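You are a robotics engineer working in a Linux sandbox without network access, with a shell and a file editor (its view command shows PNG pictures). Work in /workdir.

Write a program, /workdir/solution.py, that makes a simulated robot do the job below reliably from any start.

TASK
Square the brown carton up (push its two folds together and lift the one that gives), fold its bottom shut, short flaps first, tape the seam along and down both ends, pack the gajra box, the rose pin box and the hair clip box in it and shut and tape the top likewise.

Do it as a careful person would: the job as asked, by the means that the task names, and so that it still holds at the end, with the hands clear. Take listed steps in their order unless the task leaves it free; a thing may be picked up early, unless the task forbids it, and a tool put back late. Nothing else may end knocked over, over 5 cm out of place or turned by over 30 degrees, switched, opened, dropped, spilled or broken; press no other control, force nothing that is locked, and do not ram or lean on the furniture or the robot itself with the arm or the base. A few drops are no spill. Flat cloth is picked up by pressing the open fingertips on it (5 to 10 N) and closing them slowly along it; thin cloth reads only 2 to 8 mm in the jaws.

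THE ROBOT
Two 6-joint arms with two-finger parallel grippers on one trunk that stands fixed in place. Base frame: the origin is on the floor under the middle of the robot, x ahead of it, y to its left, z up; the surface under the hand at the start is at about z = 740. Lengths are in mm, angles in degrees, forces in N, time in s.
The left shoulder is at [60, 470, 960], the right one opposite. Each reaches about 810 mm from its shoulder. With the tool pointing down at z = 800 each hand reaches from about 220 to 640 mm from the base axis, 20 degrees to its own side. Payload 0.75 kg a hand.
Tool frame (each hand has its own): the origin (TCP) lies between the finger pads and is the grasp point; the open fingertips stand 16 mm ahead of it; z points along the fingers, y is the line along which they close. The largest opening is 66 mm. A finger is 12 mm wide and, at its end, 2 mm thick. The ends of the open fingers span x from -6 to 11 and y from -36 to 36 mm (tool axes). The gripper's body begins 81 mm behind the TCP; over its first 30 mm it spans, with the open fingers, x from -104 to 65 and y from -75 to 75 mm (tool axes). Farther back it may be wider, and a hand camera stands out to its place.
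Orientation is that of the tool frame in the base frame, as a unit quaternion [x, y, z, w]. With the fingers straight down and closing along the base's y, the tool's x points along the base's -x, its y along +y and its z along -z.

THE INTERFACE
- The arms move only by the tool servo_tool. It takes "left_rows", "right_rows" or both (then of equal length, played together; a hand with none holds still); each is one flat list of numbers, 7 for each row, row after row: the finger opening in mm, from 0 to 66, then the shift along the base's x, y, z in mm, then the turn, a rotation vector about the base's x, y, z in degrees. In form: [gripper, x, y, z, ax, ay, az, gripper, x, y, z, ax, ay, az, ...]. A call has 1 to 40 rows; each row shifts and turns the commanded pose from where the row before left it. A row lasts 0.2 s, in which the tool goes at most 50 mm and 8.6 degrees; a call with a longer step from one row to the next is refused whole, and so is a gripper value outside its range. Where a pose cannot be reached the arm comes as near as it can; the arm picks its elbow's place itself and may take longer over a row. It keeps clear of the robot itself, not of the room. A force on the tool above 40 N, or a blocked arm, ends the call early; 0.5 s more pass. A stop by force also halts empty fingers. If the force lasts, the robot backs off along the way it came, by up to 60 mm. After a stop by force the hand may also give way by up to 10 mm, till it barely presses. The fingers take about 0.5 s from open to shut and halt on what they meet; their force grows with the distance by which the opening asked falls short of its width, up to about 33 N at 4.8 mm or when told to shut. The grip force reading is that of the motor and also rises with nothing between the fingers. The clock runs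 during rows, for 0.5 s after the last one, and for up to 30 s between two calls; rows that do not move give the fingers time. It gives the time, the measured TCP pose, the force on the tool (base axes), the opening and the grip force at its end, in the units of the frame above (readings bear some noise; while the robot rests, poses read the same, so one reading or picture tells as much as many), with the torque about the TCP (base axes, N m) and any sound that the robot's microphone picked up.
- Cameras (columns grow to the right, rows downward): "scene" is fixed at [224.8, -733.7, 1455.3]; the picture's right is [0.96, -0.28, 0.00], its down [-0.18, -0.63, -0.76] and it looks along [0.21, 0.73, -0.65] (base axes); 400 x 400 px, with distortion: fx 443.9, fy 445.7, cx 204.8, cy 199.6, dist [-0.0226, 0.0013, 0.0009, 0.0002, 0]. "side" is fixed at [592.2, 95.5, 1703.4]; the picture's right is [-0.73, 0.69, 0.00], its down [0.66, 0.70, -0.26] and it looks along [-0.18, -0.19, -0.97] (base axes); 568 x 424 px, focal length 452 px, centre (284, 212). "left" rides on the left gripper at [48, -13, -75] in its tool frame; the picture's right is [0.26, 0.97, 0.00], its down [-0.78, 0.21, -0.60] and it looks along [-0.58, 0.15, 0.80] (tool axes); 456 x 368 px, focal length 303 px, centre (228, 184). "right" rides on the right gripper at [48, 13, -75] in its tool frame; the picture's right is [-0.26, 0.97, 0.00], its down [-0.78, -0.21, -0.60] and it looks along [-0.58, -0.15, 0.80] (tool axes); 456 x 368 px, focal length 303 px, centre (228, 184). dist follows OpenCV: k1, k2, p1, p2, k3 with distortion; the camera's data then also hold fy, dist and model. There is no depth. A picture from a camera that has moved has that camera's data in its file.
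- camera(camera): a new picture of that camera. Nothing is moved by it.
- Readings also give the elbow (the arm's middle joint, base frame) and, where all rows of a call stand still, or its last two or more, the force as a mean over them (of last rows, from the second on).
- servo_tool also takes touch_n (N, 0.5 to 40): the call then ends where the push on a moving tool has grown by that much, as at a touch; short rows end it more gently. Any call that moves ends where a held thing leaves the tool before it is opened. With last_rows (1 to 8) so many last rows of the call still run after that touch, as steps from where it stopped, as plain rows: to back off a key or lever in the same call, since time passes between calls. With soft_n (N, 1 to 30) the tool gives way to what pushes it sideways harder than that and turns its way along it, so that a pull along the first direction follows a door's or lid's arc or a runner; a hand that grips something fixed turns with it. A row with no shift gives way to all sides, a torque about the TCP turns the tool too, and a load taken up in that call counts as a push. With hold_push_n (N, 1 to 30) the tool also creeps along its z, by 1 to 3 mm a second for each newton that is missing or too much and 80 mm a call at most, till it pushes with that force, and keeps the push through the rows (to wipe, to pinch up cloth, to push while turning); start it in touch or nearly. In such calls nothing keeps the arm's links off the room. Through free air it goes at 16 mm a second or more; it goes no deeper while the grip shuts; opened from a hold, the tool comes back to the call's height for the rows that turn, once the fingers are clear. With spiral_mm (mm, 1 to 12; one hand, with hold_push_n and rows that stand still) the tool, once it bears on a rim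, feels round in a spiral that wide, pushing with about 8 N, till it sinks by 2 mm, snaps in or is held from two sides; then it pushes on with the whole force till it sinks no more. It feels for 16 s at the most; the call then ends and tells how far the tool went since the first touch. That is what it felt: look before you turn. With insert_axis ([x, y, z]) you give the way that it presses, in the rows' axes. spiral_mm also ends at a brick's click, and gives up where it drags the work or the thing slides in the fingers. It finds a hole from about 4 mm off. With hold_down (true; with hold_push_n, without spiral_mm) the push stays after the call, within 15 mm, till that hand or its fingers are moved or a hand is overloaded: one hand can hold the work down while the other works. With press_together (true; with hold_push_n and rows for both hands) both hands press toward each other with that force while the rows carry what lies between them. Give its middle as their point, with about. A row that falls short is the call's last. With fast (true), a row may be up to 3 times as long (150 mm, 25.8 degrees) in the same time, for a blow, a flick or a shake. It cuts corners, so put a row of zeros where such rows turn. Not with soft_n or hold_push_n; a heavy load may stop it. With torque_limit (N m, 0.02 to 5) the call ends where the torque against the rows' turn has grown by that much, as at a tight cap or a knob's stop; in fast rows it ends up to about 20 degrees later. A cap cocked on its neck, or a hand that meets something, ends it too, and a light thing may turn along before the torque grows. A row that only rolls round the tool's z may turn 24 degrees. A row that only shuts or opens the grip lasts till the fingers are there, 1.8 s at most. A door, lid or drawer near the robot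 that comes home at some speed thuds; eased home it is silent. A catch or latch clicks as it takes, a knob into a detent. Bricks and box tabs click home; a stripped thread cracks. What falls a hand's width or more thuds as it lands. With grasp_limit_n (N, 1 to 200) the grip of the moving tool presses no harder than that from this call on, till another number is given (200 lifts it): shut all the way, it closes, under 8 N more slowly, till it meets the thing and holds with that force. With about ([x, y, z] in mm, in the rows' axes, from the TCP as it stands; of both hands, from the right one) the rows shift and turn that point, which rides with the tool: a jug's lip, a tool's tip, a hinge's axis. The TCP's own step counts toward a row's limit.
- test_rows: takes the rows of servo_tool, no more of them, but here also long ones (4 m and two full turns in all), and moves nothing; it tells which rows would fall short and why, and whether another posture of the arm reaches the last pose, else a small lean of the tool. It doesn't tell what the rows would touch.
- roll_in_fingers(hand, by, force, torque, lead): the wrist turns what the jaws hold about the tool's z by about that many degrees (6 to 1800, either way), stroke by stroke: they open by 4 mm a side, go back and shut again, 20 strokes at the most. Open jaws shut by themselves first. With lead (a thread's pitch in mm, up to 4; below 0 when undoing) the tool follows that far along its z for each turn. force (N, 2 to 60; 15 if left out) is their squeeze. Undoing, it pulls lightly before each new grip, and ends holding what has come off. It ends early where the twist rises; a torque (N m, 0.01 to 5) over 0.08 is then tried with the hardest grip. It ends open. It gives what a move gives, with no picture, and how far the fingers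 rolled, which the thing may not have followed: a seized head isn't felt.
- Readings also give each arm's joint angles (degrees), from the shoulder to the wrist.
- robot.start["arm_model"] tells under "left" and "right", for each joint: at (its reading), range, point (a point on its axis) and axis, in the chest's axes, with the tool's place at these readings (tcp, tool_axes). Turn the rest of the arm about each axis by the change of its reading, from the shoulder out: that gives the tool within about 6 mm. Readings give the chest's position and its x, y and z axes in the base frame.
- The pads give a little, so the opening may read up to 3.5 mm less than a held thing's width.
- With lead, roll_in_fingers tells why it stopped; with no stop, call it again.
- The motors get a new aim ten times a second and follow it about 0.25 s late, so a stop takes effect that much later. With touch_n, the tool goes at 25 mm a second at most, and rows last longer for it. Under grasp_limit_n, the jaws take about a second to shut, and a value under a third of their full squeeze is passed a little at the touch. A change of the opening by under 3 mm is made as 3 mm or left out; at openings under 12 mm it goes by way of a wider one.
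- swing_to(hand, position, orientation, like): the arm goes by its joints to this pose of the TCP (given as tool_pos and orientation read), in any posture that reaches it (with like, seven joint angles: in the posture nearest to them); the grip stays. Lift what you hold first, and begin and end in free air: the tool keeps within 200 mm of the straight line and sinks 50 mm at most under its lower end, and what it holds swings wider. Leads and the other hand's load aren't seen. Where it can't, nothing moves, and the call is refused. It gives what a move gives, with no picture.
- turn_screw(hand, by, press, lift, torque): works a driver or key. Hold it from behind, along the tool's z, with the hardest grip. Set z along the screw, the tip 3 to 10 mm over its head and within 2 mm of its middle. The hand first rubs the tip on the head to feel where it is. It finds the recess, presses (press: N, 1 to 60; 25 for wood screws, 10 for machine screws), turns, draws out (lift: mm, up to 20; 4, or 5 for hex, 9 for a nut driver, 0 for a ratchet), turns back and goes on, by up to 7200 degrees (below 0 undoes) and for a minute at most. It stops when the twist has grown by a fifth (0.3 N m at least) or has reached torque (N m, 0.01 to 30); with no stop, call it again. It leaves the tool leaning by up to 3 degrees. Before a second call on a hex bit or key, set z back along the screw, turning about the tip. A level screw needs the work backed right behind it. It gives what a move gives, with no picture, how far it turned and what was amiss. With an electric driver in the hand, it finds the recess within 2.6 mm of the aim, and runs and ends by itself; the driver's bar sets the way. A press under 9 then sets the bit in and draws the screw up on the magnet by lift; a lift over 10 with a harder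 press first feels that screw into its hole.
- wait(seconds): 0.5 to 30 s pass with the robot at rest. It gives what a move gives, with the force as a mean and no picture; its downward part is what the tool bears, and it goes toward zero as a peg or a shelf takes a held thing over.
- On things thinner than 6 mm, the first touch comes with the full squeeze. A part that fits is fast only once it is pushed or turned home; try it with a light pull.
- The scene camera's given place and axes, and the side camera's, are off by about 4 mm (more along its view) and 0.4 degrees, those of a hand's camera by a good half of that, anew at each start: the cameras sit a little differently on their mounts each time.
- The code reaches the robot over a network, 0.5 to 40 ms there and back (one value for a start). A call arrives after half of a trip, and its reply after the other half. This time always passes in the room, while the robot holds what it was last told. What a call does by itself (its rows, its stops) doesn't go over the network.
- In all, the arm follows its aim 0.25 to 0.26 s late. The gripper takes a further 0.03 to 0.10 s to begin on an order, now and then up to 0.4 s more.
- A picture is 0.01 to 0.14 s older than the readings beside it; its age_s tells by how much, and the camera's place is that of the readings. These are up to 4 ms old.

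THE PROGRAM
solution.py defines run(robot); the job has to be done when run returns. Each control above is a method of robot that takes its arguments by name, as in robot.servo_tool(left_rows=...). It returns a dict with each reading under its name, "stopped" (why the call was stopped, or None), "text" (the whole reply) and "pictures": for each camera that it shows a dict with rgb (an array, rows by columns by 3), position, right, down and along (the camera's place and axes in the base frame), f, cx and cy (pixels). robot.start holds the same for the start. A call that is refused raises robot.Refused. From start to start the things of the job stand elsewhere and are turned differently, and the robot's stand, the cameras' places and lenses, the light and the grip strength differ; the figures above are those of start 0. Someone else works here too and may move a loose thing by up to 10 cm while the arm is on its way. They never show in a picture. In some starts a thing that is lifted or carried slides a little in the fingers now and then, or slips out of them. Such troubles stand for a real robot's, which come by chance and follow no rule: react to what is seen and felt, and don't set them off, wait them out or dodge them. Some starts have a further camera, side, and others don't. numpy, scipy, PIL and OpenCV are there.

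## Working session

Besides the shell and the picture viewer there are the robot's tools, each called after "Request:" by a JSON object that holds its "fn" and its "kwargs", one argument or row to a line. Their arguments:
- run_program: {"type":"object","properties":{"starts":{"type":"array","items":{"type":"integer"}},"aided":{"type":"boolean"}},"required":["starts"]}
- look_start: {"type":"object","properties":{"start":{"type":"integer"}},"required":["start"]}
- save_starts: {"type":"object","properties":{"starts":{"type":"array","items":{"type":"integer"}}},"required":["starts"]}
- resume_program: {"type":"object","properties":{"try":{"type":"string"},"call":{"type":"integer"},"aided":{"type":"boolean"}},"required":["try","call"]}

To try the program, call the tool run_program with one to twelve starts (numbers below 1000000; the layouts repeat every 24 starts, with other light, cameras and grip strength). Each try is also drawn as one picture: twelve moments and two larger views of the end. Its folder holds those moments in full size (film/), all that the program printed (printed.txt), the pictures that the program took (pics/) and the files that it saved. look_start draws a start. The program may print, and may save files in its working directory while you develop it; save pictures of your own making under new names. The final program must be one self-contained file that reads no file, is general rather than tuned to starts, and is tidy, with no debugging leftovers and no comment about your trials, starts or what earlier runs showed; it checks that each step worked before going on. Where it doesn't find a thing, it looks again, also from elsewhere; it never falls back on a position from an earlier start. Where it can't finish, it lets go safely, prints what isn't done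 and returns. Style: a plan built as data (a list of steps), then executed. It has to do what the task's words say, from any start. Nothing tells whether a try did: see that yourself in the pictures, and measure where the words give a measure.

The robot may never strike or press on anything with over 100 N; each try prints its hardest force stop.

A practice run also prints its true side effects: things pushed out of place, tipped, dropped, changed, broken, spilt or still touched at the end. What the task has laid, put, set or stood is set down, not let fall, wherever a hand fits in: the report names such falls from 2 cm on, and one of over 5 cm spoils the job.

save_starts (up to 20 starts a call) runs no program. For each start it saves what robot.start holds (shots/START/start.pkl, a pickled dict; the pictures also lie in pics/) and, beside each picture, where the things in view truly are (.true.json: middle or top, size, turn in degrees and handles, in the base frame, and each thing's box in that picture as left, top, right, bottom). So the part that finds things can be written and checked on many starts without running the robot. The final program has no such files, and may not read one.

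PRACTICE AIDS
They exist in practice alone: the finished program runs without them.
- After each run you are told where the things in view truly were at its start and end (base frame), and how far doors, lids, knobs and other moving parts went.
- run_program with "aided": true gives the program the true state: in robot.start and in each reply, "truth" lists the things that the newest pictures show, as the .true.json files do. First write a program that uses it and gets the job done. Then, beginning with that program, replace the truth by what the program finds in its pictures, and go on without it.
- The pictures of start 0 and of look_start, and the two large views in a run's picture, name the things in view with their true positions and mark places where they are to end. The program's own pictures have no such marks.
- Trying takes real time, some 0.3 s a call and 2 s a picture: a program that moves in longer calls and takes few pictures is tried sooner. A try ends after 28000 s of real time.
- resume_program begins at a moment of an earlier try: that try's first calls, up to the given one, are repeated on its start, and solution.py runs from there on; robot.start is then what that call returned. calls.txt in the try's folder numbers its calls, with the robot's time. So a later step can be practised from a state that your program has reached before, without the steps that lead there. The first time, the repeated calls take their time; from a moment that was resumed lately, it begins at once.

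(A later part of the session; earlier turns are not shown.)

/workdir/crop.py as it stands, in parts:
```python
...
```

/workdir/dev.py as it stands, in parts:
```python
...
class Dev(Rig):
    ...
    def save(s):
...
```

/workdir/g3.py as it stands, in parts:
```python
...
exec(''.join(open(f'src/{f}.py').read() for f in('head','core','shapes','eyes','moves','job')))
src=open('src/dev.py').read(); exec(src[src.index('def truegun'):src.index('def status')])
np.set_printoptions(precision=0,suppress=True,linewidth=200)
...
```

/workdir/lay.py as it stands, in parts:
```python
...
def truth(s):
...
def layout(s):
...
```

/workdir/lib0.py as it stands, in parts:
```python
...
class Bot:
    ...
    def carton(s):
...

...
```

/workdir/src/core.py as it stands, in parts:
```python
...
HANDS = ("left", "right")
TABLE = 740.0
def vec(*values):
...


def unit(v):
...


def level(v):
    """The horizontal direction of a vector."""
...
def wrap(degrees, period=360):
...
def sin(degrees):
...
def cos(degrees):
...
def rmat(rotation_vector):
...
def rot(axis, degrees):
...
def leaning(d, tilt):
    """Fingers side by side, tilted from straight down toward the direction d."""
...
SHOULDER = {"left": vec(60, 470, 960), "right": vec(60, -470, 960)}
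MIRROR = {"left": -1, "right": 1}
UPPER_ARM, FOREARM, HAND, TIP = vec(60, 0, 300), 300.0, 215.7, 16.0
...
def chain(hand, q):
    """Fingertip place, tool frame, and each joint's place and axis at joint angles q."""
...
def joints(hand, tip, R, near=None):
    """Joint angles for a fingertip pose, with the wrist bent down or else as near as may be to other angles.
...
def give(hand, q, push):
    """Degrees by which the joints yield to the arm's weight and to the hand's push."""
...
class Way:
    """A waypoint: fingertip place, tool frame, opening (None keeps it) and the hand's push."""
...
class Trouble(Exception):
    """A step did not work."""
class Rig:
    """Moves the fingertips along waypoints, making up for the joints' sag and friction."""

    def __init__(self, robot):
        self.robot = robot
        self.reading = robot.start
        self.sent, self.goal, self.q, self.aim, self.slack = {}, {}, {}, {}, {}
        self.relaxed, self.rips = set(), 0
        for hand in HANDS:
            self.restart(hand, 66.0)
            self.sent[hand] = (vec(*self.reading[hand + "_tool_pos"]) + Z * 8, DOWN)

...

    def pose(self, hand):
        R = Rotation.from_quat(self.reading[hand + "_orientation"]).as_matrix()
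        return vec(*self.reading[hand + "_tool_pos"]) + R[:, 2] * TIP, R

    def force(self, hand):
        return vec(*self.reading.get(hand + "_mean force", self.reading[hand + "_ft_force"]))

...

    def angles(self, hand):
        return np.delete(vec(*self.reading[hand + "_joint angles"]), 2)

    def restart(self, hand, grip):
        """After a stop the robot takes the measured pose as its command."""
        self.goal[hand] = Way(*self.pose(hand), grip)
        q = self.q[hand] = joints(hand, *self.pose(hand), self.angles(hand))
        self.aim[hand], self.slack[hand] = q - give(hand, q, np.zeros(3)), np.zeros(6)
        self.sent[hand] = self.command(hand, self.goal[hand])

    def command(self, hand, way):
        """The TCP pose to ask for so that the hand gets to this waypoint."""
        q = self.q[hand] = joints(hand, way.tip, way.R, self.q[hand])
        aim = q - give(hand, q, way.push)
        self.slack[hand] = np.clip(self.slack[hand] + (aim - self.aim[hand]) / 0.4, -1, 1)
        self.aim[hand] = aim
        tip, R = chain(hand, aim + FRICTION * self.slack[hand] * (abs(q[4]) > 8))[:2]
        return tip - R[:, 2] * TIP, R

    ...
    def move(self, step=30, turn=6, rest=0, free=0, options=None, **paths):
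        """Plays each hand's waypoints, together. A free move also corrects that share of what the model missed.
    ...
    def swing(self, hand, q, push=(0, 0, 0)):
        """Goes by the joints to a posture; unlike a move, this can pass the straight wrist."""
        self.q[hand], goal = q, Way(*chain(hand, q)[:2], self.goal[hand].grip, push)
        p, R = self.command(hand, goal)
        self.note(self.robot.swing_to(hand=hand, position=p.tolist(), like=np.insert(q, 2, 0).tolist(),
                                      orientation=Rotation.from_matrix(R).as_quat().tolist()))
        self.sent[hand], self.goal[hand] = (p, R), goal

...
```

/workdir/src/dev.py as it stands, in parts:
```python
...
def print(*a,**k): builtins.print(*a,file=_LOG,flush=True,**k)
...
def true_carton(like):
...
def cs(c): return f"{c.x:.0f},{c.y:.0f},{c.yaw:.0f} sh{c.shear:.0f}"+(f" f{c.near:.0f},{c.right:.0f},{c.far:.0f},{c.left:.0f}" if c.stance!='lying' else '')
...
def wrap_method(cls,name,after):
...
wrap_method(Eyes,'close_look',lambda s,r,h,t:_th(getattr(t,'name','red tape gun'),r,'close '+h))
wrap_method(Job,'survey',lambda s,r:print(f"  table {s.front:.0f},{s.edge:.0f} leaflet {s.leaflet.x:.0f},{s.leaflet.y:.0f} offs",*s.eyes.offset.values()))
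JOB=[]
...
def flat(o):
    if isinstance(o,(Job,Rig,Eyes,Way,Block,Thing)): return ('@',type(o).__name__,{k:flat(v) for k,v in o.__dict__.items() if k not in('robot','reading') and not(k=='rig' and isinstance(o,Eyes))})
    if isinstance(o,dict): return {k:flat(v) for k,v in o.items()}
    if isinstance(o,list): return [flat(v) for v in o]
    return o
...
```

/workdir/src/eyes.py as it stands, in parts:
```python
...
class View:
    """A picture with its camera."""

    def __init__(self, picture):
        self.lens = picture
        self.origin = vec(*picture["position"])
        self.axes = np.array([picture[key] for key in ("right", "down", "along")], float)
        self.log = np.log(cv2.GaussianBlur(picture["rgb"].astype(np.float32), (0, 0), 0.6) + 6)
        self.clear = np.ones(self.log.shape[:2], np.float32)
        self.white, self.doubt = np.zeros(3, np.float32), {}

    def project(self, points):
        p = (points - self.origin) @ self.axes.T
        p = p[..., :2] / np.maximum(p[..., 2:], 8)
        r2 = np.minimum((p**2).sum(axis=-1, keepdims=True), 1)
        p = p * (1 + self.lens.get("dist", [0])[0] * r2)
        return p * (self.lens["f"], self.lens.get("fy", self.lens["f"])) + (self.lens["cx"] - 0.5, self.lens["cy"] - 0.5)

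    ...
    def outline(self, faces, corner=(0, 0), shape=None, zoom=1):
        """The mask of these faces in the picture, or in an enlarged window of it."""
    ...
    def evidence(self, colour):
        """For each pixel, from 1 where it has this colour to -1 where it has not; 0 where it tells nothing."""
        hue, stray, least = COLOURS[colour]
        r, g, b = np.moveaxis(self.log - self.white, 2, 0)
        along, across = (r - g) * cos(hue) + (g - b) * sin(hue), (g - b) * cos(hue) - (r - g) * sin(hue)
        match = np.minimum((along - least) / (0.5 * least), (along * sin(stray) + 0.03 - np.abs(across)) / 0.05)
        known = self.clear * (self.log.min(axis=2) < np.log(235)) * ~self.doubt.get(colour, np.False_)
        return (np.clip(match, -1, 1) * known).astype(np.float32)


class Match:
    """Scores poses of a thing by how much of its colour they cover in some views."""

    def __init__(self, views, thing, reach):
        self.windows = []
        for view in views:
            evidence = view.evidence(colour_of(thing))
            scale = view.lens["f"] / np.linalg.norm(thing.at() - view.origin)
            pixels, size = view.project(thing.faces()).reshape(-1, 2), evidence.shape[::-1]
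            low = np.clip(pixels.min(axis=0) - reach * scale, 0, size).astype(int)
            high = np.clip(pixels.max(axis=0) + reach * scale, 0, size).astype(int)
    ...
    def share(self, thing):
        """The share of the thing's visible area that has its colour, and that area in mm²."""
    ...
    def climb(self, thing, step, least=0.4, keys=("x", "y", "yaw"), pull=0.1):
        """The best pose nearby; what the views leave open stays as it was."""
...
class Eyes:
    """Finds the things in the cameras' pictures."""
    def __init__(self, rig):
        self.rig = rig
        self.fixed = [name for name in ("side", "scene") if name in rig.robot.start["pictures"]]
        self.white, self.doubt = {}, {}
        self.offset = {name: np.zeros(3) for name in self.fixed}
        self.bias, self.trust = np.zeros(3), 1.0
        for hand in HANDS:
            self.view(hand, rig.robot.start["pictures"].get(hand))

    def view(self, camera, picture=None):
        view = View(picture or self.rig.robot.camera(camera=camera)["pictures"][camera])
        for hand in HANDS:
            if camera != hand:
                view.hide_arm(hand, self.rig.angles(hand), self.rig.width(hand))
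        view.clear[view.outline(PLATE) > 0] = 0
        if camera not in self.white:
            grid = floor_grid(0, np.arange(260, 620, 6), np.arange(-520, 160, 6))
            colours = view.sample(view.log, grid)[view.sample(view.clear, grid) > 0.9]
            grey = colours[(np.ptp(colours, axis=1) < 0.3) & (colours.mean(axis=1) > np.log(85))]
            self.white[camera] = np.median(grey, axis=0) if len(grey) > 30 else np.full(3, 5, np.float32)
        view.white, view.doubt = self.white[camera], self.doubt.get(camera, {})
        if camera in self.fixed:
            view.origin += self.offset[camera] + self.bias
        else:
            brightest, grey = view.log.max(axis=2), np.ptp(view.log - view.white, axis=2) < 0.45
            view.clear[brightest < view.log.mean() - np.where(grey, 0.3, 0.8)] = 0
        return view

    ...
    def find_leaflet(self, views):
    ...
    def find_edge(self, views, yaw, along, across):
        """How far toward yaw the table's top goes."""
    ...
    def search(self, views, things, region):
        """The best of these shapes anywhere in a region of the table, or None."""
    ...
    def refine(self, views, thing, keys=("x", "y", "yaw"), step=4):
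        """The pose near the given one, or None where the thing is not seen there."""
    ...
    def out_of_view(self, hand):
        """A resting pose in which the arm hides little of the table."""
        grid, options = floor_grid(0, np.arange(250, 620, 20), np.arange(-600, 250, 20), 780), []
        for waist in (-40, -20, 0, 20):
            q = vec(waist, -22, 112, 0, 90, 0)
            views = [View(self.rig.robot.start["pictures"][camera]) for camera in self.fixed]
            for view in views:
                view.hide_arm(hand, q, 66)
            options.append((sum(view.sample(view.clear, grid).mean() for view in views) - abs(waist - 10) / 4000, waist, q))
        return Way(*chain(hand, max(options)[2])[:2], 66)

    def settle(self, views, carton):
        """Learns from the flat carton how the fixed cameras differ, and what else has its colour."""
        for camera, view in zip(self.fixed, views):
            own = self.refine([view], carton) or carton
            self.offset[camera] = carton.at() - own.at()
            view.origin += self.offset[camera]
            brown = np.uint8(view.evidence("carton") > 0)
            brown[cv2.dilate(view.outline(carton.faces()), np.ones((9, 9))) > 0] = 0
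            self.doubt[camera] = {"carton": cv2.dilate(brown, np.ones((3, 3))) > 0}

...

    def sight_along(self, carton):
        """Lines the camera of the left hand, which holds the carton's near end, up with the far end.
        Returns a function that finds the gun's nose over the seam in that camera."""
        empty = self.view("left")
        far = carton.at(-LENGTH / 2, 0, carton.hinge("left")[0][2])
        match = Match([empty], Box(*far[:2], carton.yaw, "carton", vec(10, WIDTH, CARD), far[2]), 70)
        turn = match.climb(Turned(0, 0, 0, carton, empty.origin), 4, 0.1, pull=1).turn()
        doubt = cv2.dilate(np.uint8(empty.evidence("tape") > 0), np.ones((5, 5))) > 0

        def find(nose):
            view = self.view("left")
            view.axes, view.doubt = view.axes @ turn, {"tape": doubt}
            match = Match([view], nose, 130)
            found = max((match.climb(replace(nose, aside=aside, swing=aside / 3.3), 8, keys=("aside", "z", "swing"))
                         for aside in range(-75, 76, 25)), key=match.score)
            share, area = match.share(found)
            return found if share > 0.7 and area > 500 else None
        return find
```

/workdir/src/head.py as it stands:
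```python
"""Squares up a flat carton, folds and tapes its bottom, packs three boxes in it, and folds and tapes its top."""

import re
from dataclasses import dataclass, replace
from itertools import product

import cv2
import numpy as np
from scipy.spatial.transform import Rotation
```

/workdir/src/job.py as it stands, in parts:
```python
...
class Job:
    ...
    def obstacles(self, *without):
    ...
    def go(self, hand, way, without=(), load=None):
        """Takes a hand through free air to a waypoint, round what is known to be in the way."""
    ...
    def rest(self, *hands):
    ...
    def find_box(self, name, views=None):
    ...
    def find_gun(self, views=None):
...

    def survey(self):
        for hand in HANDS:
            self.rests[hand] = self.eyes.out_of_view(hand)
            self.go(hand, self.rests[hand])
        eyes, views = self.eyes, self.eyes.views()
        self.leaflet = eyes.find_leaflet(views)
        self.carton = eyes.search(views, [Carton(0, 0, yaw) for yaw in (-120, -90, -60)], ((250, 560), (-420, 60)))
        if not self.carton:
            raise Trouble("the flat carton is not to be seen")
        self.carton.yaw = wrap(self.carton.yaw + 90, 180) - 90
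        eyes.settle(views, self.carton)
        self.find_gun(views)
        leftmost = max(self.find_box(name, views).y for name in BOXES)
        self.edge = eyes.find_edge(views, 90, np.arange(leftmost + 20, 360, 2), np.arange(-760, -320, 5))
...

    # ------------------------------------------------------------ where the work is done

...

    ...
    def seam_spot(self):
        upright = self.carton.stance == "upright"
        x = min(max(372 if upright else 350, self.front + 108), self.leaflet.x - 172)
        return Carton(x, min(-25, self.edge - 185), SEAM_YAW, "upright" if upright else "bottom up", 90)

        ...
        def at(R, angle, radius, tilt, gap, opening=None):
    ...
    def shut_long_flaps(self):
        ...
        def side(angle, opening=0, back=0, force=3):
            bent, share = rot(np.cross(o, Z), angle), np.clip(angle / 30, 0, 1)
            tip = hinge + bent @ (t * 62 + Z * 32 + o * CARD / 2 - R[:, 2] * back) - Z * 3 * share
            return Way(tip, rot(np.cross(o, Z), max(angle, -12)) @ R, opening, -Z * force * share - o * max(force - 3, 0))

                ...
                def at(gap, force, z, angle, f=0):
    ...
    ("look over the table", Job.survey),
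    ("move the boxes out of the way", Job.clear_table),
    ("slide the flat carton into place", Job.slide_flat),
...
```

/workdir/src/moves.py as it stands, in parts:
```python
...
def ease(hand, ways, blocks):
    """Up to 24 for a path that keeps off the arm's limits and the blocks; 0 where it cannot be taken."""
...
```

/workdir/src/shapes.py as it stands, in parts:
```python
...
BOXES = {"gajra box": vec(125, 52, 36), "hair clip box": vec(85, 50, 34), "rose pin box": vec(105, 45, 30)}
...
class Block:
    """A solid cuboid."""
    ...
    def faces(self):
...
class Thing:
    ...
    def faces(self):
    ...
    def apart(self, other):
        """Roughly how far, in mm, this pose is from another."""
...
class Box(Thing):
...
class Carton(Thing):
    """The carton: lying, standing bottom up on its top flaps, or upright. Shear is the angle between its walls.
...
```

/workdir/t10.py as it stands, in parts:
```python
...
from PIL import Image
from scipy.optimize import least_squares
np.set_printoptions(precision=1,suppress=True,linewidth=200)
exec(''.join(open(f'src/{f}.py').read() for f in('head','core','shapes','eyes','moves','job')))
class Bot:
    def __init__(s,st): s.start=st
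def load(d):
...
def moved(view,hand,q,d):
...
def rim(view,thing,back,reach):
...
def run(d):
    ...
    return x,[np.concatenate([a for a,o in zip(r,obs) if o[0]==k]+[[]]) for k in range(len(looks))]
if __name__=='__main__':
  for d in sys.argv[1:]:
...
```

```bash
cd /workdir && cat > t11.py <<'E'
exec(open('t10.py').read().split("SD=vec")[0])
def models(name):
    def err(h,q,p):
        d=p[:6].copy(); g=give(h,q,np.zeros(3))
        tip,R,pl,ax=chain(h,q); roll=np.cross(R[:,0]*-1,-Z)@ax[5]
        g=g.copy(); g[5]=roll
        d=d+p[6:12]*np.tanh(g/.1)+p[12:18]*g+p[24:30]*np.sin(np.radians(q))+p[30:36]*np.cos(np.radians(q))
        b,B=chain(h,q+d)[:2]; return b+B@p[18:21]*3,B@rmat(p[21:24])
    return err
SDS={'A':np.r_[1,1,1,3,3,3,np.zeros(30)],'B':np.r_[np.zeros(18),2,2,2,3,3,3,np.zeros(12)],'C':np.r_[1,1,1,3,3,3,np.zeros(12),2,2,2,3,3,3,np.zeros(12)],
 'D':np.r_[1,1,1,3,3,3,0,0,0,1,1,1,np.zeros(24)],'E':np.r_[1,1,1,3,3,3,np.zeros(6),1,1,1,1,1,1,np.zeros(18)],'F':np.r_[1,1,1,3,3,3,np.zeros(18),np.ones(12)]}
def fit(looks,things,sd):
    err=models(0); on=sd>0; m=on.sum(); x=np.zeros(m+3*len(things)); sig=np.r_[sd[on],np.tile((1,1,.4),len(things))]
    def back(x,h,q):
        p=np.zeros(36); p[on]=x[:m]; (a,A),(b,B)=chain(h,q)[:2],err(h,q,p); return lambda P:(P-b)@B@A.T+a
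    def place(x,i,P): th=things[i]; a,b,c=x[m+3*i:m+3+3*i]; return (P-th.at())@rot(Z,c).T+th.at()+vec(a,b,0)
    for reach in(45,15,8):
        obs=[]
        for k,(h,q,v) in enumerate(looks):
            bk=back(x,h,q)
            for i,th in enumerate(things):
                o=rim(v,th,lambda P:bk(place(x,i,P)),reach)
                if o: obs.append((k,i,*map(np.array,zip(*o))))
        def res(x):
            backs=[back(x,h,q) for h,q,v in looks]
            return np.concatenate([((looks[k][2].project(backs[k](place(x,i,P)))-u)*n).sum(1) for k,i,P,n,u in obs]+[x/sig*3])
        x=least_squares(res,x,loss='soft_l1',f_scale=reach/4,max_nfev=10).x
    r=res(x)[:-len(x)]; return x[:m],np.median(abs(r)),np.mean(np.minimum(abs(r),4)),len(r)
for d in sys.argv[1:]:
    looks,things=run(d); L=[l for l in looks if l[0]=='right']
    for n,sd in SDS.items(): x,a,b,c=fit(L,things,sd); print(d[-7:],n,'%.2f %.2f'%(a,b),c,x)
E
OMP_NUM_THREADS=1 python3 t11.py runs/087_start2 runs/087_start8 runs/087_start13
```

```text
_start2 A 1.31 1.43 546 [ 1.1 -0.4  0.4 -5.4  0.5 -3.4]
_start2 B 3.71 2.82 290 [-7.8 -0.9 -6.4 -2.8  5.4 -5.6]
_start2 C 1.14 1.31 546 [ 1.4 -0.1  0.3 -5.3  0.6 -1.2 -0.2  1.5 -0.8  0.3  0.2 -1.2]
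_start2 D 1.24 1.43 544 [ 1.1 -0.4  0.3 -5.4  0.6 -3.3  0.1  0.1 -0.1]
_start2 E 1.38 1.45 548 [ 1.2  0.5 -0.1 -5.3  0.6 -3.4 -0.  -1.   0.4  0.2  0.1  0.1]
_start2 F 1.22 1.38 548 [ 1.1 -0.1 -0.3 -5.3  1.2 -3.4  0.2 -0.1  0.4  0.1 -0.5 -0.3 -0.1 -0.2 -0.5  0.1 -0.3  0.1]
_start8 A 1.17 1.45 649 [ 1.9  0.9 -0.9 -4.  -2.3 -4.1]
_start8 B 3.42 2.77 411 [-1.9 -0.9 -5.6 -2.2  2.9 -5.6]
_start8 C 1.13 1.43 648 [ 2.2  0.8 -0.6 -4.1 -2.3 -1.3 -0.   1.9 -0.7  0.4  0.3 -1.3]
_start8 D 1.17 1.47 648 [ 1.9  0.9 -0.8 -4.  -2.3 -4.2 -0.  -0.1  0.3]
_start8 E 1.15 1.47 654 [ 1.8  1.2 -1.3 -4.  -2.3 -4.2 -0.  -0.4  1.  -0.6 -0.4  0.7]
_start8 F 1.18 1.55 650 [ 0.8  0.4 -2.2 -4.1 -1.5 -4.2  1.1  1.1  1.5 -0.5 -0.2 -0.   0.5 -0.1 -1.1  0.2 -0.9  0. ]
start13 A 1.28 1.52 635 [ 2.4  0.  -0.  -4.6 -2.7 -2.3]
start13 B 2.85 2.61 393 [-2.1 -2.3 -5.3 -2.6  1.8 -4.9]
start13 C 1.11 1.42 639 [ 2.4  0.5 -0.2 -4.7 -2.6 -0.9  0.   1.  -2.2  0.2  0.5 -0.9]
start13 D 1.33 1.53 638 [ 2.4 -0.  -0.  -4.6 -2.7 -2.4  0.2 -0.1  0.2]
start13 E 1.24 1.51 640 [ 2.4  0.3 -1.1 -4.6 -2.9 -2.3 -0.  -0.5  2.7  0.7 -0.8  0.4]
start13 F 1.13 1.39 644 [ 1.9 -0.4 -0.2 -4.7 -2.1 -2.1  1.   0.1  1.1 -0.6 -0.4  0.1 -0.5 -0.5 -0.1  0.1 -0.4  0.1]
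```

```bash
cd /workdir && mkdir -p bak && cp -r src bak/1 && cat > t12.py <<'E'
exec(open('t10.py').read().split("if __name__")[0])
looks,things=run(sys.argv[1]); x,r=fit(looks,things); ims=[]
for h,q,v in [looks[i] for i in(5,6,9,10)]:
    back=moved(v,h,q,x[:6] if h=='left' else x[6:12]); im=cv2.resize(v.lens['rgb'],None,fx=2,fy=2)
    for i,th in enumerate(things):
        a,b,c=x[12+3*i:15+3*i]; th=replace(th,x=th.x+a,y=th.y+b,yaw=th.yaw+c)
        for f in th.faces(): cv2.polylines(im,[((v.project(back(f))+.5)*2-.5).round().astype(np.int32)],True,(0,0,255),1)
        for p,n,u in rim(v,th,back,6): cv2.circle(im,tuple(((u+.5)*2-.5).round().astype(int).tolist()),2,(0,255,0),-1)
    ims.append(im)
Image.fromarray(np.vstack([np.hstack(ims[:2]),np.hstack(ims[2:])])).save('v/a.png')
E
OMP_NUM_THREADS=1 python3 t12.py runs/087_start2
```

```text
(no output)
```

View /workdir/v/a.png

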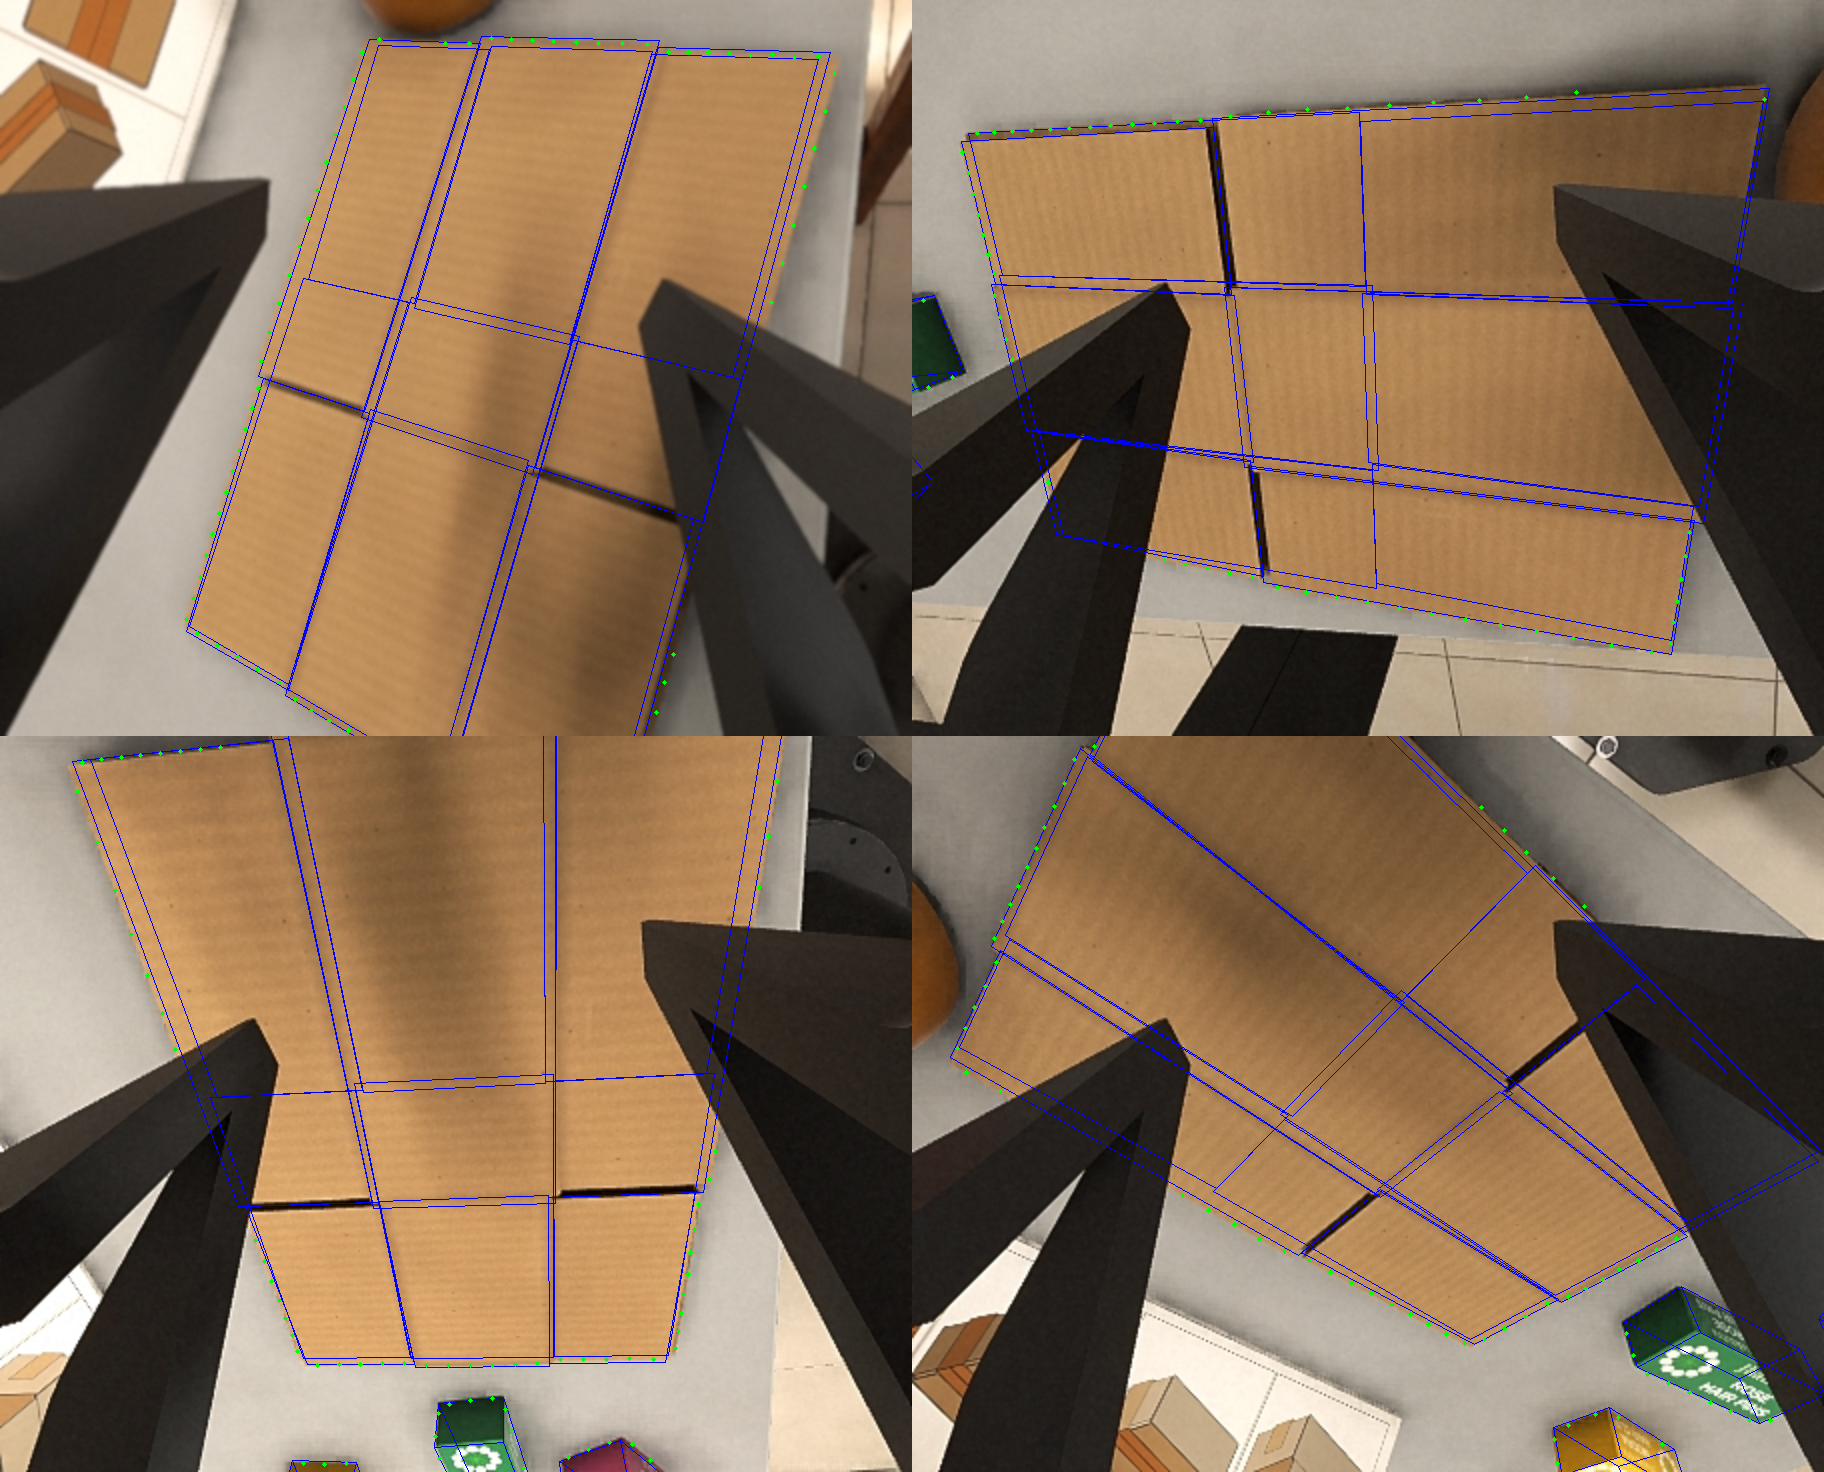

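```bash
cd /workdir && python3 - <<'E'
def sub(f,a,b,n=1):
    s=open(f).read(); assert s.count(a)>=1,(f,a); open(f,'w').write(s.replace(a,b) if n==0 else s.replace(a,b,n))
def cut(f,a,b,new):
    s=open(f).read(); i=s.index(a); j=s.index(b,i); open(f,'w').write(s[:i]+new+s[j:])
H,C,E,J='src/head.py','src/core.py','src/eyes.py','src/job.py'
sub(H,'from scipy.spatial','from scipy.optimize import least_squares\nfrom scipy.spatial')
sub(C,'''    """Moves the fingertips along waypoints, making up for the joints' sag and friction."""''','''    """Moves the fingertips along waypoints, making up for the joints' zero errors, sag and friction."""''')
sub(C,'''        self.relaxed, self.rips = set(), 0
''','''        self.zero = {hand: np.zeros(6) for hand in HANDS}
        self.relaxed, self.rips = set(), 0
''')
cut(C,'    def pose(self, hand):','    def force(self','''    def read_angles(self, hand):
        R = Rotation.from_quat(self.reading[hand + "_orientation"]).as_matrix()
        rough = np.delete(vec(*self.reading[hand + "_joint angles"]), 2)
        return joints(hand, vec(*self.reading[hand + "_tool_pos"]) + R[:, 2] * TIP, R, rough)

    def angles(self, hand):
        return self.read_angles(hand) + self.zero[hand]

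    def pose(self, hand):
        return chain(hand, self.angles(hand))[:2]

    def set_zero(self, hand, zero):
        self.q[hand], self.zero[hand] = self.q[hand] + zero - self.zero[hand], zero
        self.goal[hand] = Way(*chain(hand, self.q[hand])[:2], self.goal[hand].grip)

''')
cut(C,'''    def angles(self, hand):
        return np.delete''','    def restart','')
sub(C,'''        q = self.q[hand] = joints(hand, *self.pose(hand), self.angles(hand))
        self.aim[hand], self.slack[hand] = q - give(hand, q, np.zeros(3)), np.zeros(6)''','''        q = self.q[hand] = self.angles(hand)
        self.aim[hand], self.slack[hand] = q - self.zero[hand] - give(hand, q, np.zeros(3)), np.zeros(6)''')
sub(C,'aim = q - give(hand, q, way.push)','aim = q - self.zero[hand] - give(hand, q, way.push)')
sub(C,'like=np.insert(q, 2, 0).tolist()','like=np.insert(self.aim[hand], 2, 0).tolist()')

cut(E,'''    def __init__(self, picture):
        self.lens''','    def project','''    def __init__(self, camera, picture, q=None):
        self.camera, self.lens, self.q = camera, picture, q
        self.place(np.zeros(6))
        self.log = np.log(cv2.GaussianBlur(picture["rgb"].astype(np.float32), (0, 0), 0.6) + 6)
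        self.clear = np.ones(self.log.shape[:2], np.float32)
        self.white, self.doubt = np.zeros(3, np.float32), {}

    def place(self, error):
        """Corrects the camera's pose by its arm's zero errors or, if it is fixed, by a shift and a turn."""
        origin, axes = vec(*self.lens["position"]), vec(*(self.lens[key] for key in ("right", "down", "along")))
        if self.camera in HANDS:
            (read, A), (true, B) = (chain(self.camera, q)[:2] for q in (self.q, self.q + error))
            self.origin, self.axes = true + B @ A.T @ (origin - read), axes @ A @ B.T
        else:
            self.origin, self.axes = origin + error[:3], axes @ rmat(error[3:])

''')
sub(E,'''

class Match:''','''
    def rim(self, box, reach):
        """Points on a box's outline, in its own axes, with the outline's normal and the pixel where the colour ends."""
        corners, evidence = box.faces().reshape(-1, 3), self.evidence(box.name)
        depths, pixels = (corners - self.origin) @ self.axes[2], self.project(corners)
        if depths.min() < 30:
            return []
        hull, found = cv2.convexHull(pixels.astype(np.float32), returnPoints=False)[:, 0], []
        span = int(reach * self.lens["f"] / depths.mean()) + 5
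        for i, j in zip(hull, np.roll(hull, -1)):
            count = min(int(np.linalg.norm(pixels[j] - pixels[i]) / 7), 14)
            for point in np.linspace(corners[i], corners[j], 2 * count + 1)[1::2]:
                normal = unit(pixels[j] - pixels[i])[::-1] * (1, -1)
                line = np.float32(self.project(point) + np.arange(-span, span, 0.25)[:, None] * normal)
                values = cv2.remap(evidence, line[None, :, 0], line[None, :, 1], cv2.INTER_LINEAR)[0]
                drop = np.convolve(values, np.arange(-14, 15).clip(-1, 1) / 28, "valid")
                if drop.max() > 0.7:
                    found.append(((point - box.at()) @ rot(Z, box.yaw), normal, line[14 + drop.argmax()]))
        return [np.array(column) for column in zip(*found)]


class Match:''')
cut(E,'''        self.offset = {name''','''        for hand in HANDS:
            if camera != hand''','''        self.error = {name: np.zeros(6) for name in self.fixed}
        self.first = [self.view(hand, rig.robot.start["pictures"].get(hand)) for hand in HANDS]

    def view(self, camera, picture=None):
        picture = picture or self.rig.robot.camera(camera=camera)["pictures"][camera]
        view = View(camera, picture, self.rig.read_angles(camera) if camera in HANDS else None)
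        view.place({**self.error, **self.rig.zero}[camera])
''')
sub(E,'''        if camera in self.fixed:
            view.origin += self.offset[camera] + self.bias
        else:
''','''        if camera in HANDS:
''')
sub(E,'View(self.rig.robot.start["pictures"][camera])','View(camera, self.rig.robot.start["pictures"][camera])')
cut(E,'    def settle(self','    def sight_along','''    def calibrate(self, views, boxes):
        """Finds the arms' zero errors and the fixed cameras' errors from the outlines of boxes seen from many sides."""
        cameras = [*HANDS, *self.fixed]
        spread = np.concatenate([(1.2, 0.7, 0.7, 3, 2, 3)] * 2 + [(4, 4, 6, 0.3, 0.3, 0.3)] * len(self.fixed)
                                + [(10, 10, 5)] * len(boxes))

        def arrange(x):
            for view in views:
                view.place(x[6 * cameras.index(view.camera):][:6])
            return [replace(box, x=box.x + dx, y=box.y + dy, yaw=box.yaw + turn)
                    for box, (dx, dy, turn) in zip(boxes, x[6 * len(cameras):].reshape(-1, 3))]

        def misses(x, rims):
            frames = [(box.at(), rot(Z, box.yaw).T) for box in arrange(x)]
            return np.concatenate([np.sum((view.project(frames[i][0] + points @ frames[i][1]) - pixels) * normals, axis=1)
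                                   for view, i, points, normals, pixels in rims] + [3 * x / spread])

        x = np.zeros(len(spread))
        for reach in (45, 20, 10, 5):
            rims = [(view, i, *rim) for i, box in enumerate(arrange(x)) for view in views if (rim := view.rim(box, reach))]
            x = least_squares(misses, x, args=(rims,), loss="soft_l1", f_scale=reach / 4, x_scale=spread, max_nfev=8).x
        arrange(x)
        for camera, error in zip(cameras, x[:6 * len(cameras)].reshape(-1, 6)):
            if camera in HANDS:
                self.rig.set_zero(camera, error)
            else:
                self.error[camera] = error

    def learn_background(self, views, carton):
        """Notes what else has the carton's colour."""
        for view in views:
            brown = np.uint8(view.evidence("carton") > 0)
            brown[cv2.dilate(view.outline(carton.faces()), np.ones((9, 9))) > 0] = 0
            self.doubt[view.camera] = {"carton": cv2.dilate(brown, np.ones((3, 3))) > 0}

    def close_look(self, hand, thing):
        """Where a thing is as the hand's own camera sees it; None if it is no longer there."""
        seen = self.refine([self.view(hand)], thing)
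        return seen if seen and seen.apart(thing) < 25 else None

''')
cut(J,'    def survey(self):','    # ------------------------------------------------------------ where the work','''    def take_stock(self, views):
        """Finds all things and the table's edges."""
        eyes = self.eyes
        self.leaflet = eyes.find_leaflet(views)
        self.carton = eyes.search(views, [Carton(0, 0, yaw) for yaw in (-120, -90, -60)], ((250, 560), (-420, 60)))
        if not self.carton:
            raise Trouble("the flat carton is not to be seen")
        self.carton.yaw = wrap(self.carton.yaw + 90, 180) - 90
        self.find_gun(views)
        leftmost = max(self.find_box(name, views).y for name in BOXES)
        self.edge = eyes.find_edge(views, 90, np.arange(leftmost + 20, 360, 2), np.arange(-760, -320, 5))
        self.front = -eyes.find_edge(views, 180, np.arange(-350, -170, 2), np.arange(20, 760, 5) - self.edge)
        self.furniture = [Block((self.front + 400, self.edge - 600, TABLE - 50), np.eye(3), (800, 1200, 100)),
                          Block((20, 0, 780), np.eye(3), (300, 1200, 100))]

    def survey(self):
        for hand in HANDS:
            self.rests[hand] = self.eyes.out_of_view(hand)
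            self.go(hand, self.rests[hand])
        self.take_stock(self.eyes.views())

    def look_round(self, hand, target):
        """Pictures of a place from four postures of an arm that differ as much as may be."""
        options, taken = [], [vec(55, 20, 70, 0, 90, 55)]
        for roll, tilt, turn in product(range(0, 360, 30), (0, 25, 50), (0, -35, 35)):
            R = leaning(rot(Z, turn) @ level(target - SHOULDER[hand]), tilt) @ rot(Z, roll)
            sight = R @ vec(-0.58, -0.15 * MIRROR[hand], 0.8)
            way = Way(target - sight * 330 - R @ vec(48, 13 * MIRROR[hand], -91), R, 66)
            q = joints(hand, way.tip, R)
            if way.tip[2] > 840 and sight[2] < -0.6 and abs(q[3]) < 125 and ease(hand, [way], self.obstacles()) > 18:
                options.append(q)
        for _ in range(4):
            taken.append(max(options, key=lambda q: min(np.linalg.norm((q - p) * vec(1, 1, 1, 1, 1.5, 0.5)) for p in taken)))
        views = []
        for q in sorted(taken[1:], key=lambda q: q[5]):
            self.go(hand, Way(*chain(hand, q)[:2], 66))
            self.rig.move(**{hand: self.rig.goal[hand]}, free=0.1)
            views.append(self.eyes.view(hand))
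        self.rest(hand)
        return views

    def calibrate(self):
        """The hands are not quite where they read, nor the cameras where they are said to be."""
        near = sorted(self.boxes.values(), key=lambda box: box.x)[:2]
        targets = {"left": (near[0].at() + near[1].at() + self.carton.at(-120)) / 3, "right": self.carton.at(-30)}
        close = [view for hand in HANDS for view in self.look_round(hand, targets[hand])]
        views, still = self.eyes.views(), []
        for thing in (self.carton, *self.boxes.values()):
            now = self.eyes.refine(views, thing)
            if now and now.apart(thing) < 8:
                still.append(Box(now.x, now.y, now.yaw, "carton", vec(341, 232, 10)) if thing is self.carton else now)
            elif thing is self.carton:
                self.eyes.first = []
                self.take_stock(views)
                raise Trouble("the carton was moved")
        self.eyes.calibrate(self.eyes.first + close + views, still)
        self.eyes.first = []
        self.take_stock(views)
        self.eyes.learn_background(views, self.carton)

''')
sub(J,'''    ("move the boxes out''','''    ("calibrate the hands and cameras", Job.calibrate),
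    ("move the boxes out''')
sub(J,'t * 62 + Z * 32','t * 55 + Z * 32'); sub(J,'372 if upright','376 if upright')
D='src/dev.py'
cut(D,"wrap_method(Job,'survey'","JOB=[]",'''def _cal(s,r):
    print(f"  table {s.front:.0f},{s.edge:.0f} leaflet {s.leaflet.x:.0f},{s.leaflet.y:.0f} carton {cs(s.carton)} T {cs(true_carton(s.carton)) if true_carton(s.carton) else ''}",*[np.array2string(v,precision=1) for v in [*s.rig.zero.values(),*s.eyes.error.values()]])
wrap_method(Job,'calibrate',_cal)
''')
sub(D,"if k not in('robot','reading')","if k not in('robot','reading','first')")
E
cat > t13.py <<'E'
exec(open('t10.py').read().split("def moved")[0])
def run(d,sel=None):
    n=int(d.split('start')[1]); st=pickle.load(open(f'shots/{n}/start.pkl','rb')); job=Job(Bot(st)); rig,eyes=job.rig,job.eyes; T=lay.layout(n); V=[]
    for cam,r,p,_ in load(d): rig.reading=r; V.append(eyes.view(cam,p))
    fixed=[v for v in V if v.camera not in HANDS][:2]; job.take_stock(fixed); close=[v for v in V if v.camera in HANDS]
    if sel: close=[v for h in HANDS for v in (lambda L:[L[i] for i in np.unique(np.linspace(0,len(L)-1,sel).round().astype(int))])([v for v in close if v.camera==h])]
    c=job.carton; t0=time.time(); eyes.calibrate(eyes.first+close+fixed,[Box(c.x,c.y,c.yaw,'carton',vec(341,232,10))]+list(job.boxes.values())); t0=time.time()-t0
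    e0=[vec(b.x,b.y)-T[b.name]['centre'][:2] for b in job.boxes.values()]; job.take_stock(fixed)
    print(d[-7:],len(close),'%.1fs'%t0,*rig.zero.values(),'before',np.mean(e0,0),'after',*[vec(b.x,b.y)-T[b.name]['centre'][:2] for b in job.boxes.values()],vec(job.gun.x,job.gun.y)-T['red tape gun']['centre'][:2]); return rig.zero
if __name__=='__main__':
  for d in sys.argv[1:]:
    a=run(d); b=run(d,4)
    print('   tips',*[chain(h,q+a[h])[0]-chain(h,q+b[h])[0] for h in HANDS for q in(vec(55,30,80,0,70,50),vec(80,40,90,-80,70,80))])
E
OMP_NUM_THREADS=1 python3 t13.py runs/087_start2 runs/087_start8 runs/087_start13
```

```text
Traceback (most recent call last):
  File "/workdir/t13.py", line 12, in <module>
    a=run(d); b=run(d,4)
  File "/workdir/t13.py", line 5, in run
    fixed=[v for v in V if v.camera not in HANDS][:2]; job.take_stock(fixed); close=[v for v in V if v.camera in HANDS]
                                                       ~~~~~~~~~~~~~~^^^^^^^
  File "<string>", line 971, in take_stock
  File "<string>", line 971, in <genexpr>
  File "<string>", line 941, in find_box
Trouble: the hair clip box is not to be seen
```

```bash
cd /workdir && cat > t14.py <<'E'
exec(open('t10.py').read().split("def moved")[0])
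class B2(Bot): pass
rows=[]
for n in sorted(int(d[6:]) for d in glob.glob('shots/*')):
    st=pickle.load(open(f'shots/{n}/start.pkl','rb')); eyes=Eyes(Rig(Bot(st))); T=lay.truth(n); V=[eyes.view(c,st['pictures'][c]) for c in eyes.fixed]; o=[]
    for b in BOXES:
        if b not in T: o+=[np.nan]*3; continue
        th=Box(*T[b]['centre'][:2],T[b]['yaw'],b,BOXES[b])
        for W in(V[:1],V[1:],V):
            m=Match(W,th,50); s,a=m.share(m.climb(th,4)); o.append(s if a>1200 else np.nan)
    rows.append(o)
np.set_printoptions(precision=2)
A=np.array(rows); print(np.nanpercentile(A,[0,3,10,50],axis=0)); print(np.isnan(A).sum(0))
E
OMP_NUM_THREADS=1 python3 t14.py; ./crop.py 2 $(ls runs/087_start2/pics/*side.png | sed -n 2p):0,0,568,424 >/dev/null; ls runs/087_start2/pics/*.png | head
```

```text
[[0.42 0.96 0.76 0.1  0.69 0.31 0.   0.86 0.33]
 [0.78 0.98 0.89 0.38 0.8  0.53 0.16 0.88 0.64]
 [0.91 0.98 0.92 0.72 0.9  0.74 0.63 0.96 0.79]
 [0.97 1.   0.97 0.88 0.95 0.87 0.95 0.99 0.93]]
[24  8  1 19 17  3 24 19  5]
runs/087_start2/pics/000_left.png
runs/087_start2/pics/000_right.png
runs/087_start2/pics/000_scene.png
runs/087_start2/pics/000_side.png
runs/087_start2/pics/004_side.png
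runs/087_start2/pics/005_scene.png
runs/087_start2/pics/009_left.png
runs/087_start2/pics/012_left.png
runs/087_start2/pics/014_left.png
runs/087_start2/pics/017_left.png
```

```bash
cd /workdir && cat > t15.py <<'E'
exec(open('t10.py').read().split("def moved")[0])
d='runs/087_start2'; st=pickle.load(open(f'shots/2/start.pkl','rb')); job=Job(Bot(st)); rig,eyes=job.rig,job.eyes; V=[]
for cam,r,p,_ in load(d)[:2]: rig.reading=r; V.append(eyes.view(cam,p))
b='hair clip box'; th=Box(583,137,79,b,BOXES[b]); ims=[]
for W in(V[:1],V[1:],V):
    m=Match(W,th,50); f=m.climb(th,4); print(f,m.share(f))
for v in V:
    u=v.project(th.at()).astype(int); sl=np.s_[u[1]-40:u[1]+40,u[0]-40:u[0]+40]; e=np.uint8((v.evidence(b)+1)*127)
    ims+=[v.lens['rgb'][sl],np.dstack([e[sl]]*3)]
Image.fromarray(cv2.resize(np.hstack(ims),None,fx=4,fy=4,interpolation=0)).save('v/a.png')
E
OMP_NUM_THREADS=1 python3 t15.py
```

```text
Box(x=np.float64(591.0), y=np.float64(138.0), yaw=np.float64(79.5), name='hair clip box', size=array([85., 50., 34.]), foot=740.0) (0.12783141236369527, 3182.287003735323)
Box(x=np.float64(579.0), y=np.float64(139.0), yaw=np.float64(79.5), name='hair clip box', size=array([85., 50., 34.]), foot=740.0) (0.9385673180713315, 4972.884095628996)
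Box(x=np.float64(583.0), y=np.float64(137.0), yaw=np.float64(75.0), name='hair clip box', size=array([85., 50., 34.]), foot=740.0) (0.5479594477802601, 8702.557865617708)
```

View /workdir/v/a.png

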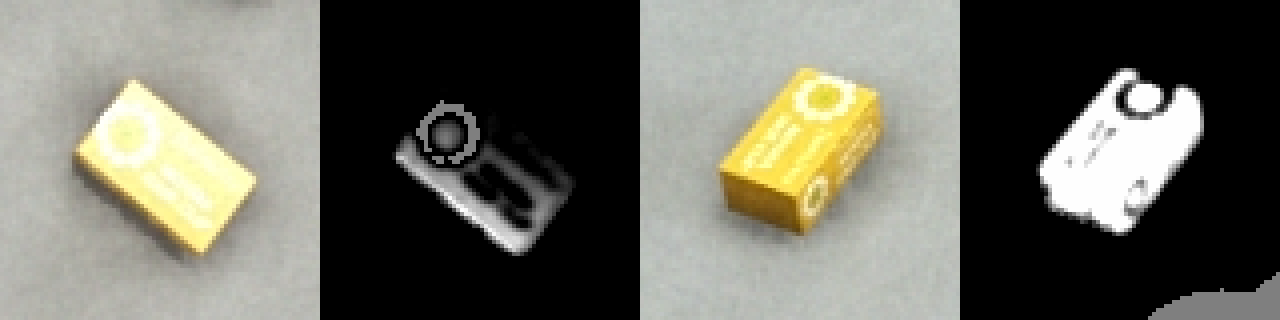

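```bash
cd /workdir && cat > ed.py <<'E'
H,C,S,E,M,J,D=['src/%s.py'%n for n in('head','core','shapes','eyes','moves','job','dev')]
def sub(f,a,b,n=1):
    s=open(f).read(); assert s.count(a)>=1,(f,a); open(f,'w').write(s.replace(a,b) if n==0 else s.replace(a,b,n))
def cut(f,a,b,new):
    s=open(f).read(); i=s.index(a); j=s.index(b,i); open(f,'w').write(s[:i]+new+s[j:])
E
python3 - <<'E'
from ed import *
cut(E,"        match = np.minimum((along - least)","    def rim",'''        glare = np.clip((self.log - self.white).mean(axis=2) / 0.25, 0, 1)
        least = least * (1 - 0.5 * glare)
        match = np.minimum((along - least) / (0.5 * least), (along * sin(stray) + 0.03 - np.abs(across)) / 0.05)
        known = self.clear * ((self.log.max(axis=2) < np.log(250)) | (match > 0)) * ~self.doubt.get(colour, np.False_)
        return (np.clip(match, -1, 1) * known).astype(np.float32)

''')
s=open('t14.py').read()
s=s.replace("o.append(s if a>1200 else np.nan)","o.append(s if a>1200 else np.nan)\n            if len(W)==1 and s<.72 and a>1200: BAD.append((s,n,b,W[0],th))").replace("rows=[]","rows=[]; BAD=[]")
s+='''
ims=[]
for s,n,b,v,th in sorted(BAD,key=lambda t:t[0])[:12]:
    u=v.project(th.at()).astype(int)+40; sl=np.s_[u[1]-40:u[1]+40,u[0]-40:u[0]+40]; e=np.pad(np.uint8((v.evidence(b)+1)*127),40); print(n,b,v.camera,round(s,2),end='; ')
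    ims.append(np.hstack([np.pad(v.lens['rgb'],((40,40),(40,40),(0,0)))[sl],np.dstack([e[sl]]*3)]))
ims+=[ims[0]*0]*(-len(ims)%4); Image.fromarray(cv2.resize(np.vstack([np.hstack(ims[i:i+4]) for i in range(0,len(ims),4)]),None,fx=2,fy=2,interpolation=0)).save('v/a.png')
'''
open('t14.py','w').write(s)
E
OMP_NUM_THREADS=1 python3 t14.py
```

```text
[[0.62 0.98 0.8  0.68 0.8  0.68 0.21 0.88 0.47]
 [0.85 0.99 0.92 0.84 0.88 0.78 0.35 0.91 0.73]
 [0.98 0.99 0.95 0.9  0.94 0.86 0.82 0.98 0.86]
 [1.   1.   0.99 0.96 0.97 0.93 0.98 0.99 0.96]]
[24  8  1 19 16  3 23 19  5]
17 rose pin box side 0.21; 41 rose pin box side 0.33; 0 rose pin box side 0.44; 16 gajra box side 0.62; 200062 hair clip box side 0.68; 
```

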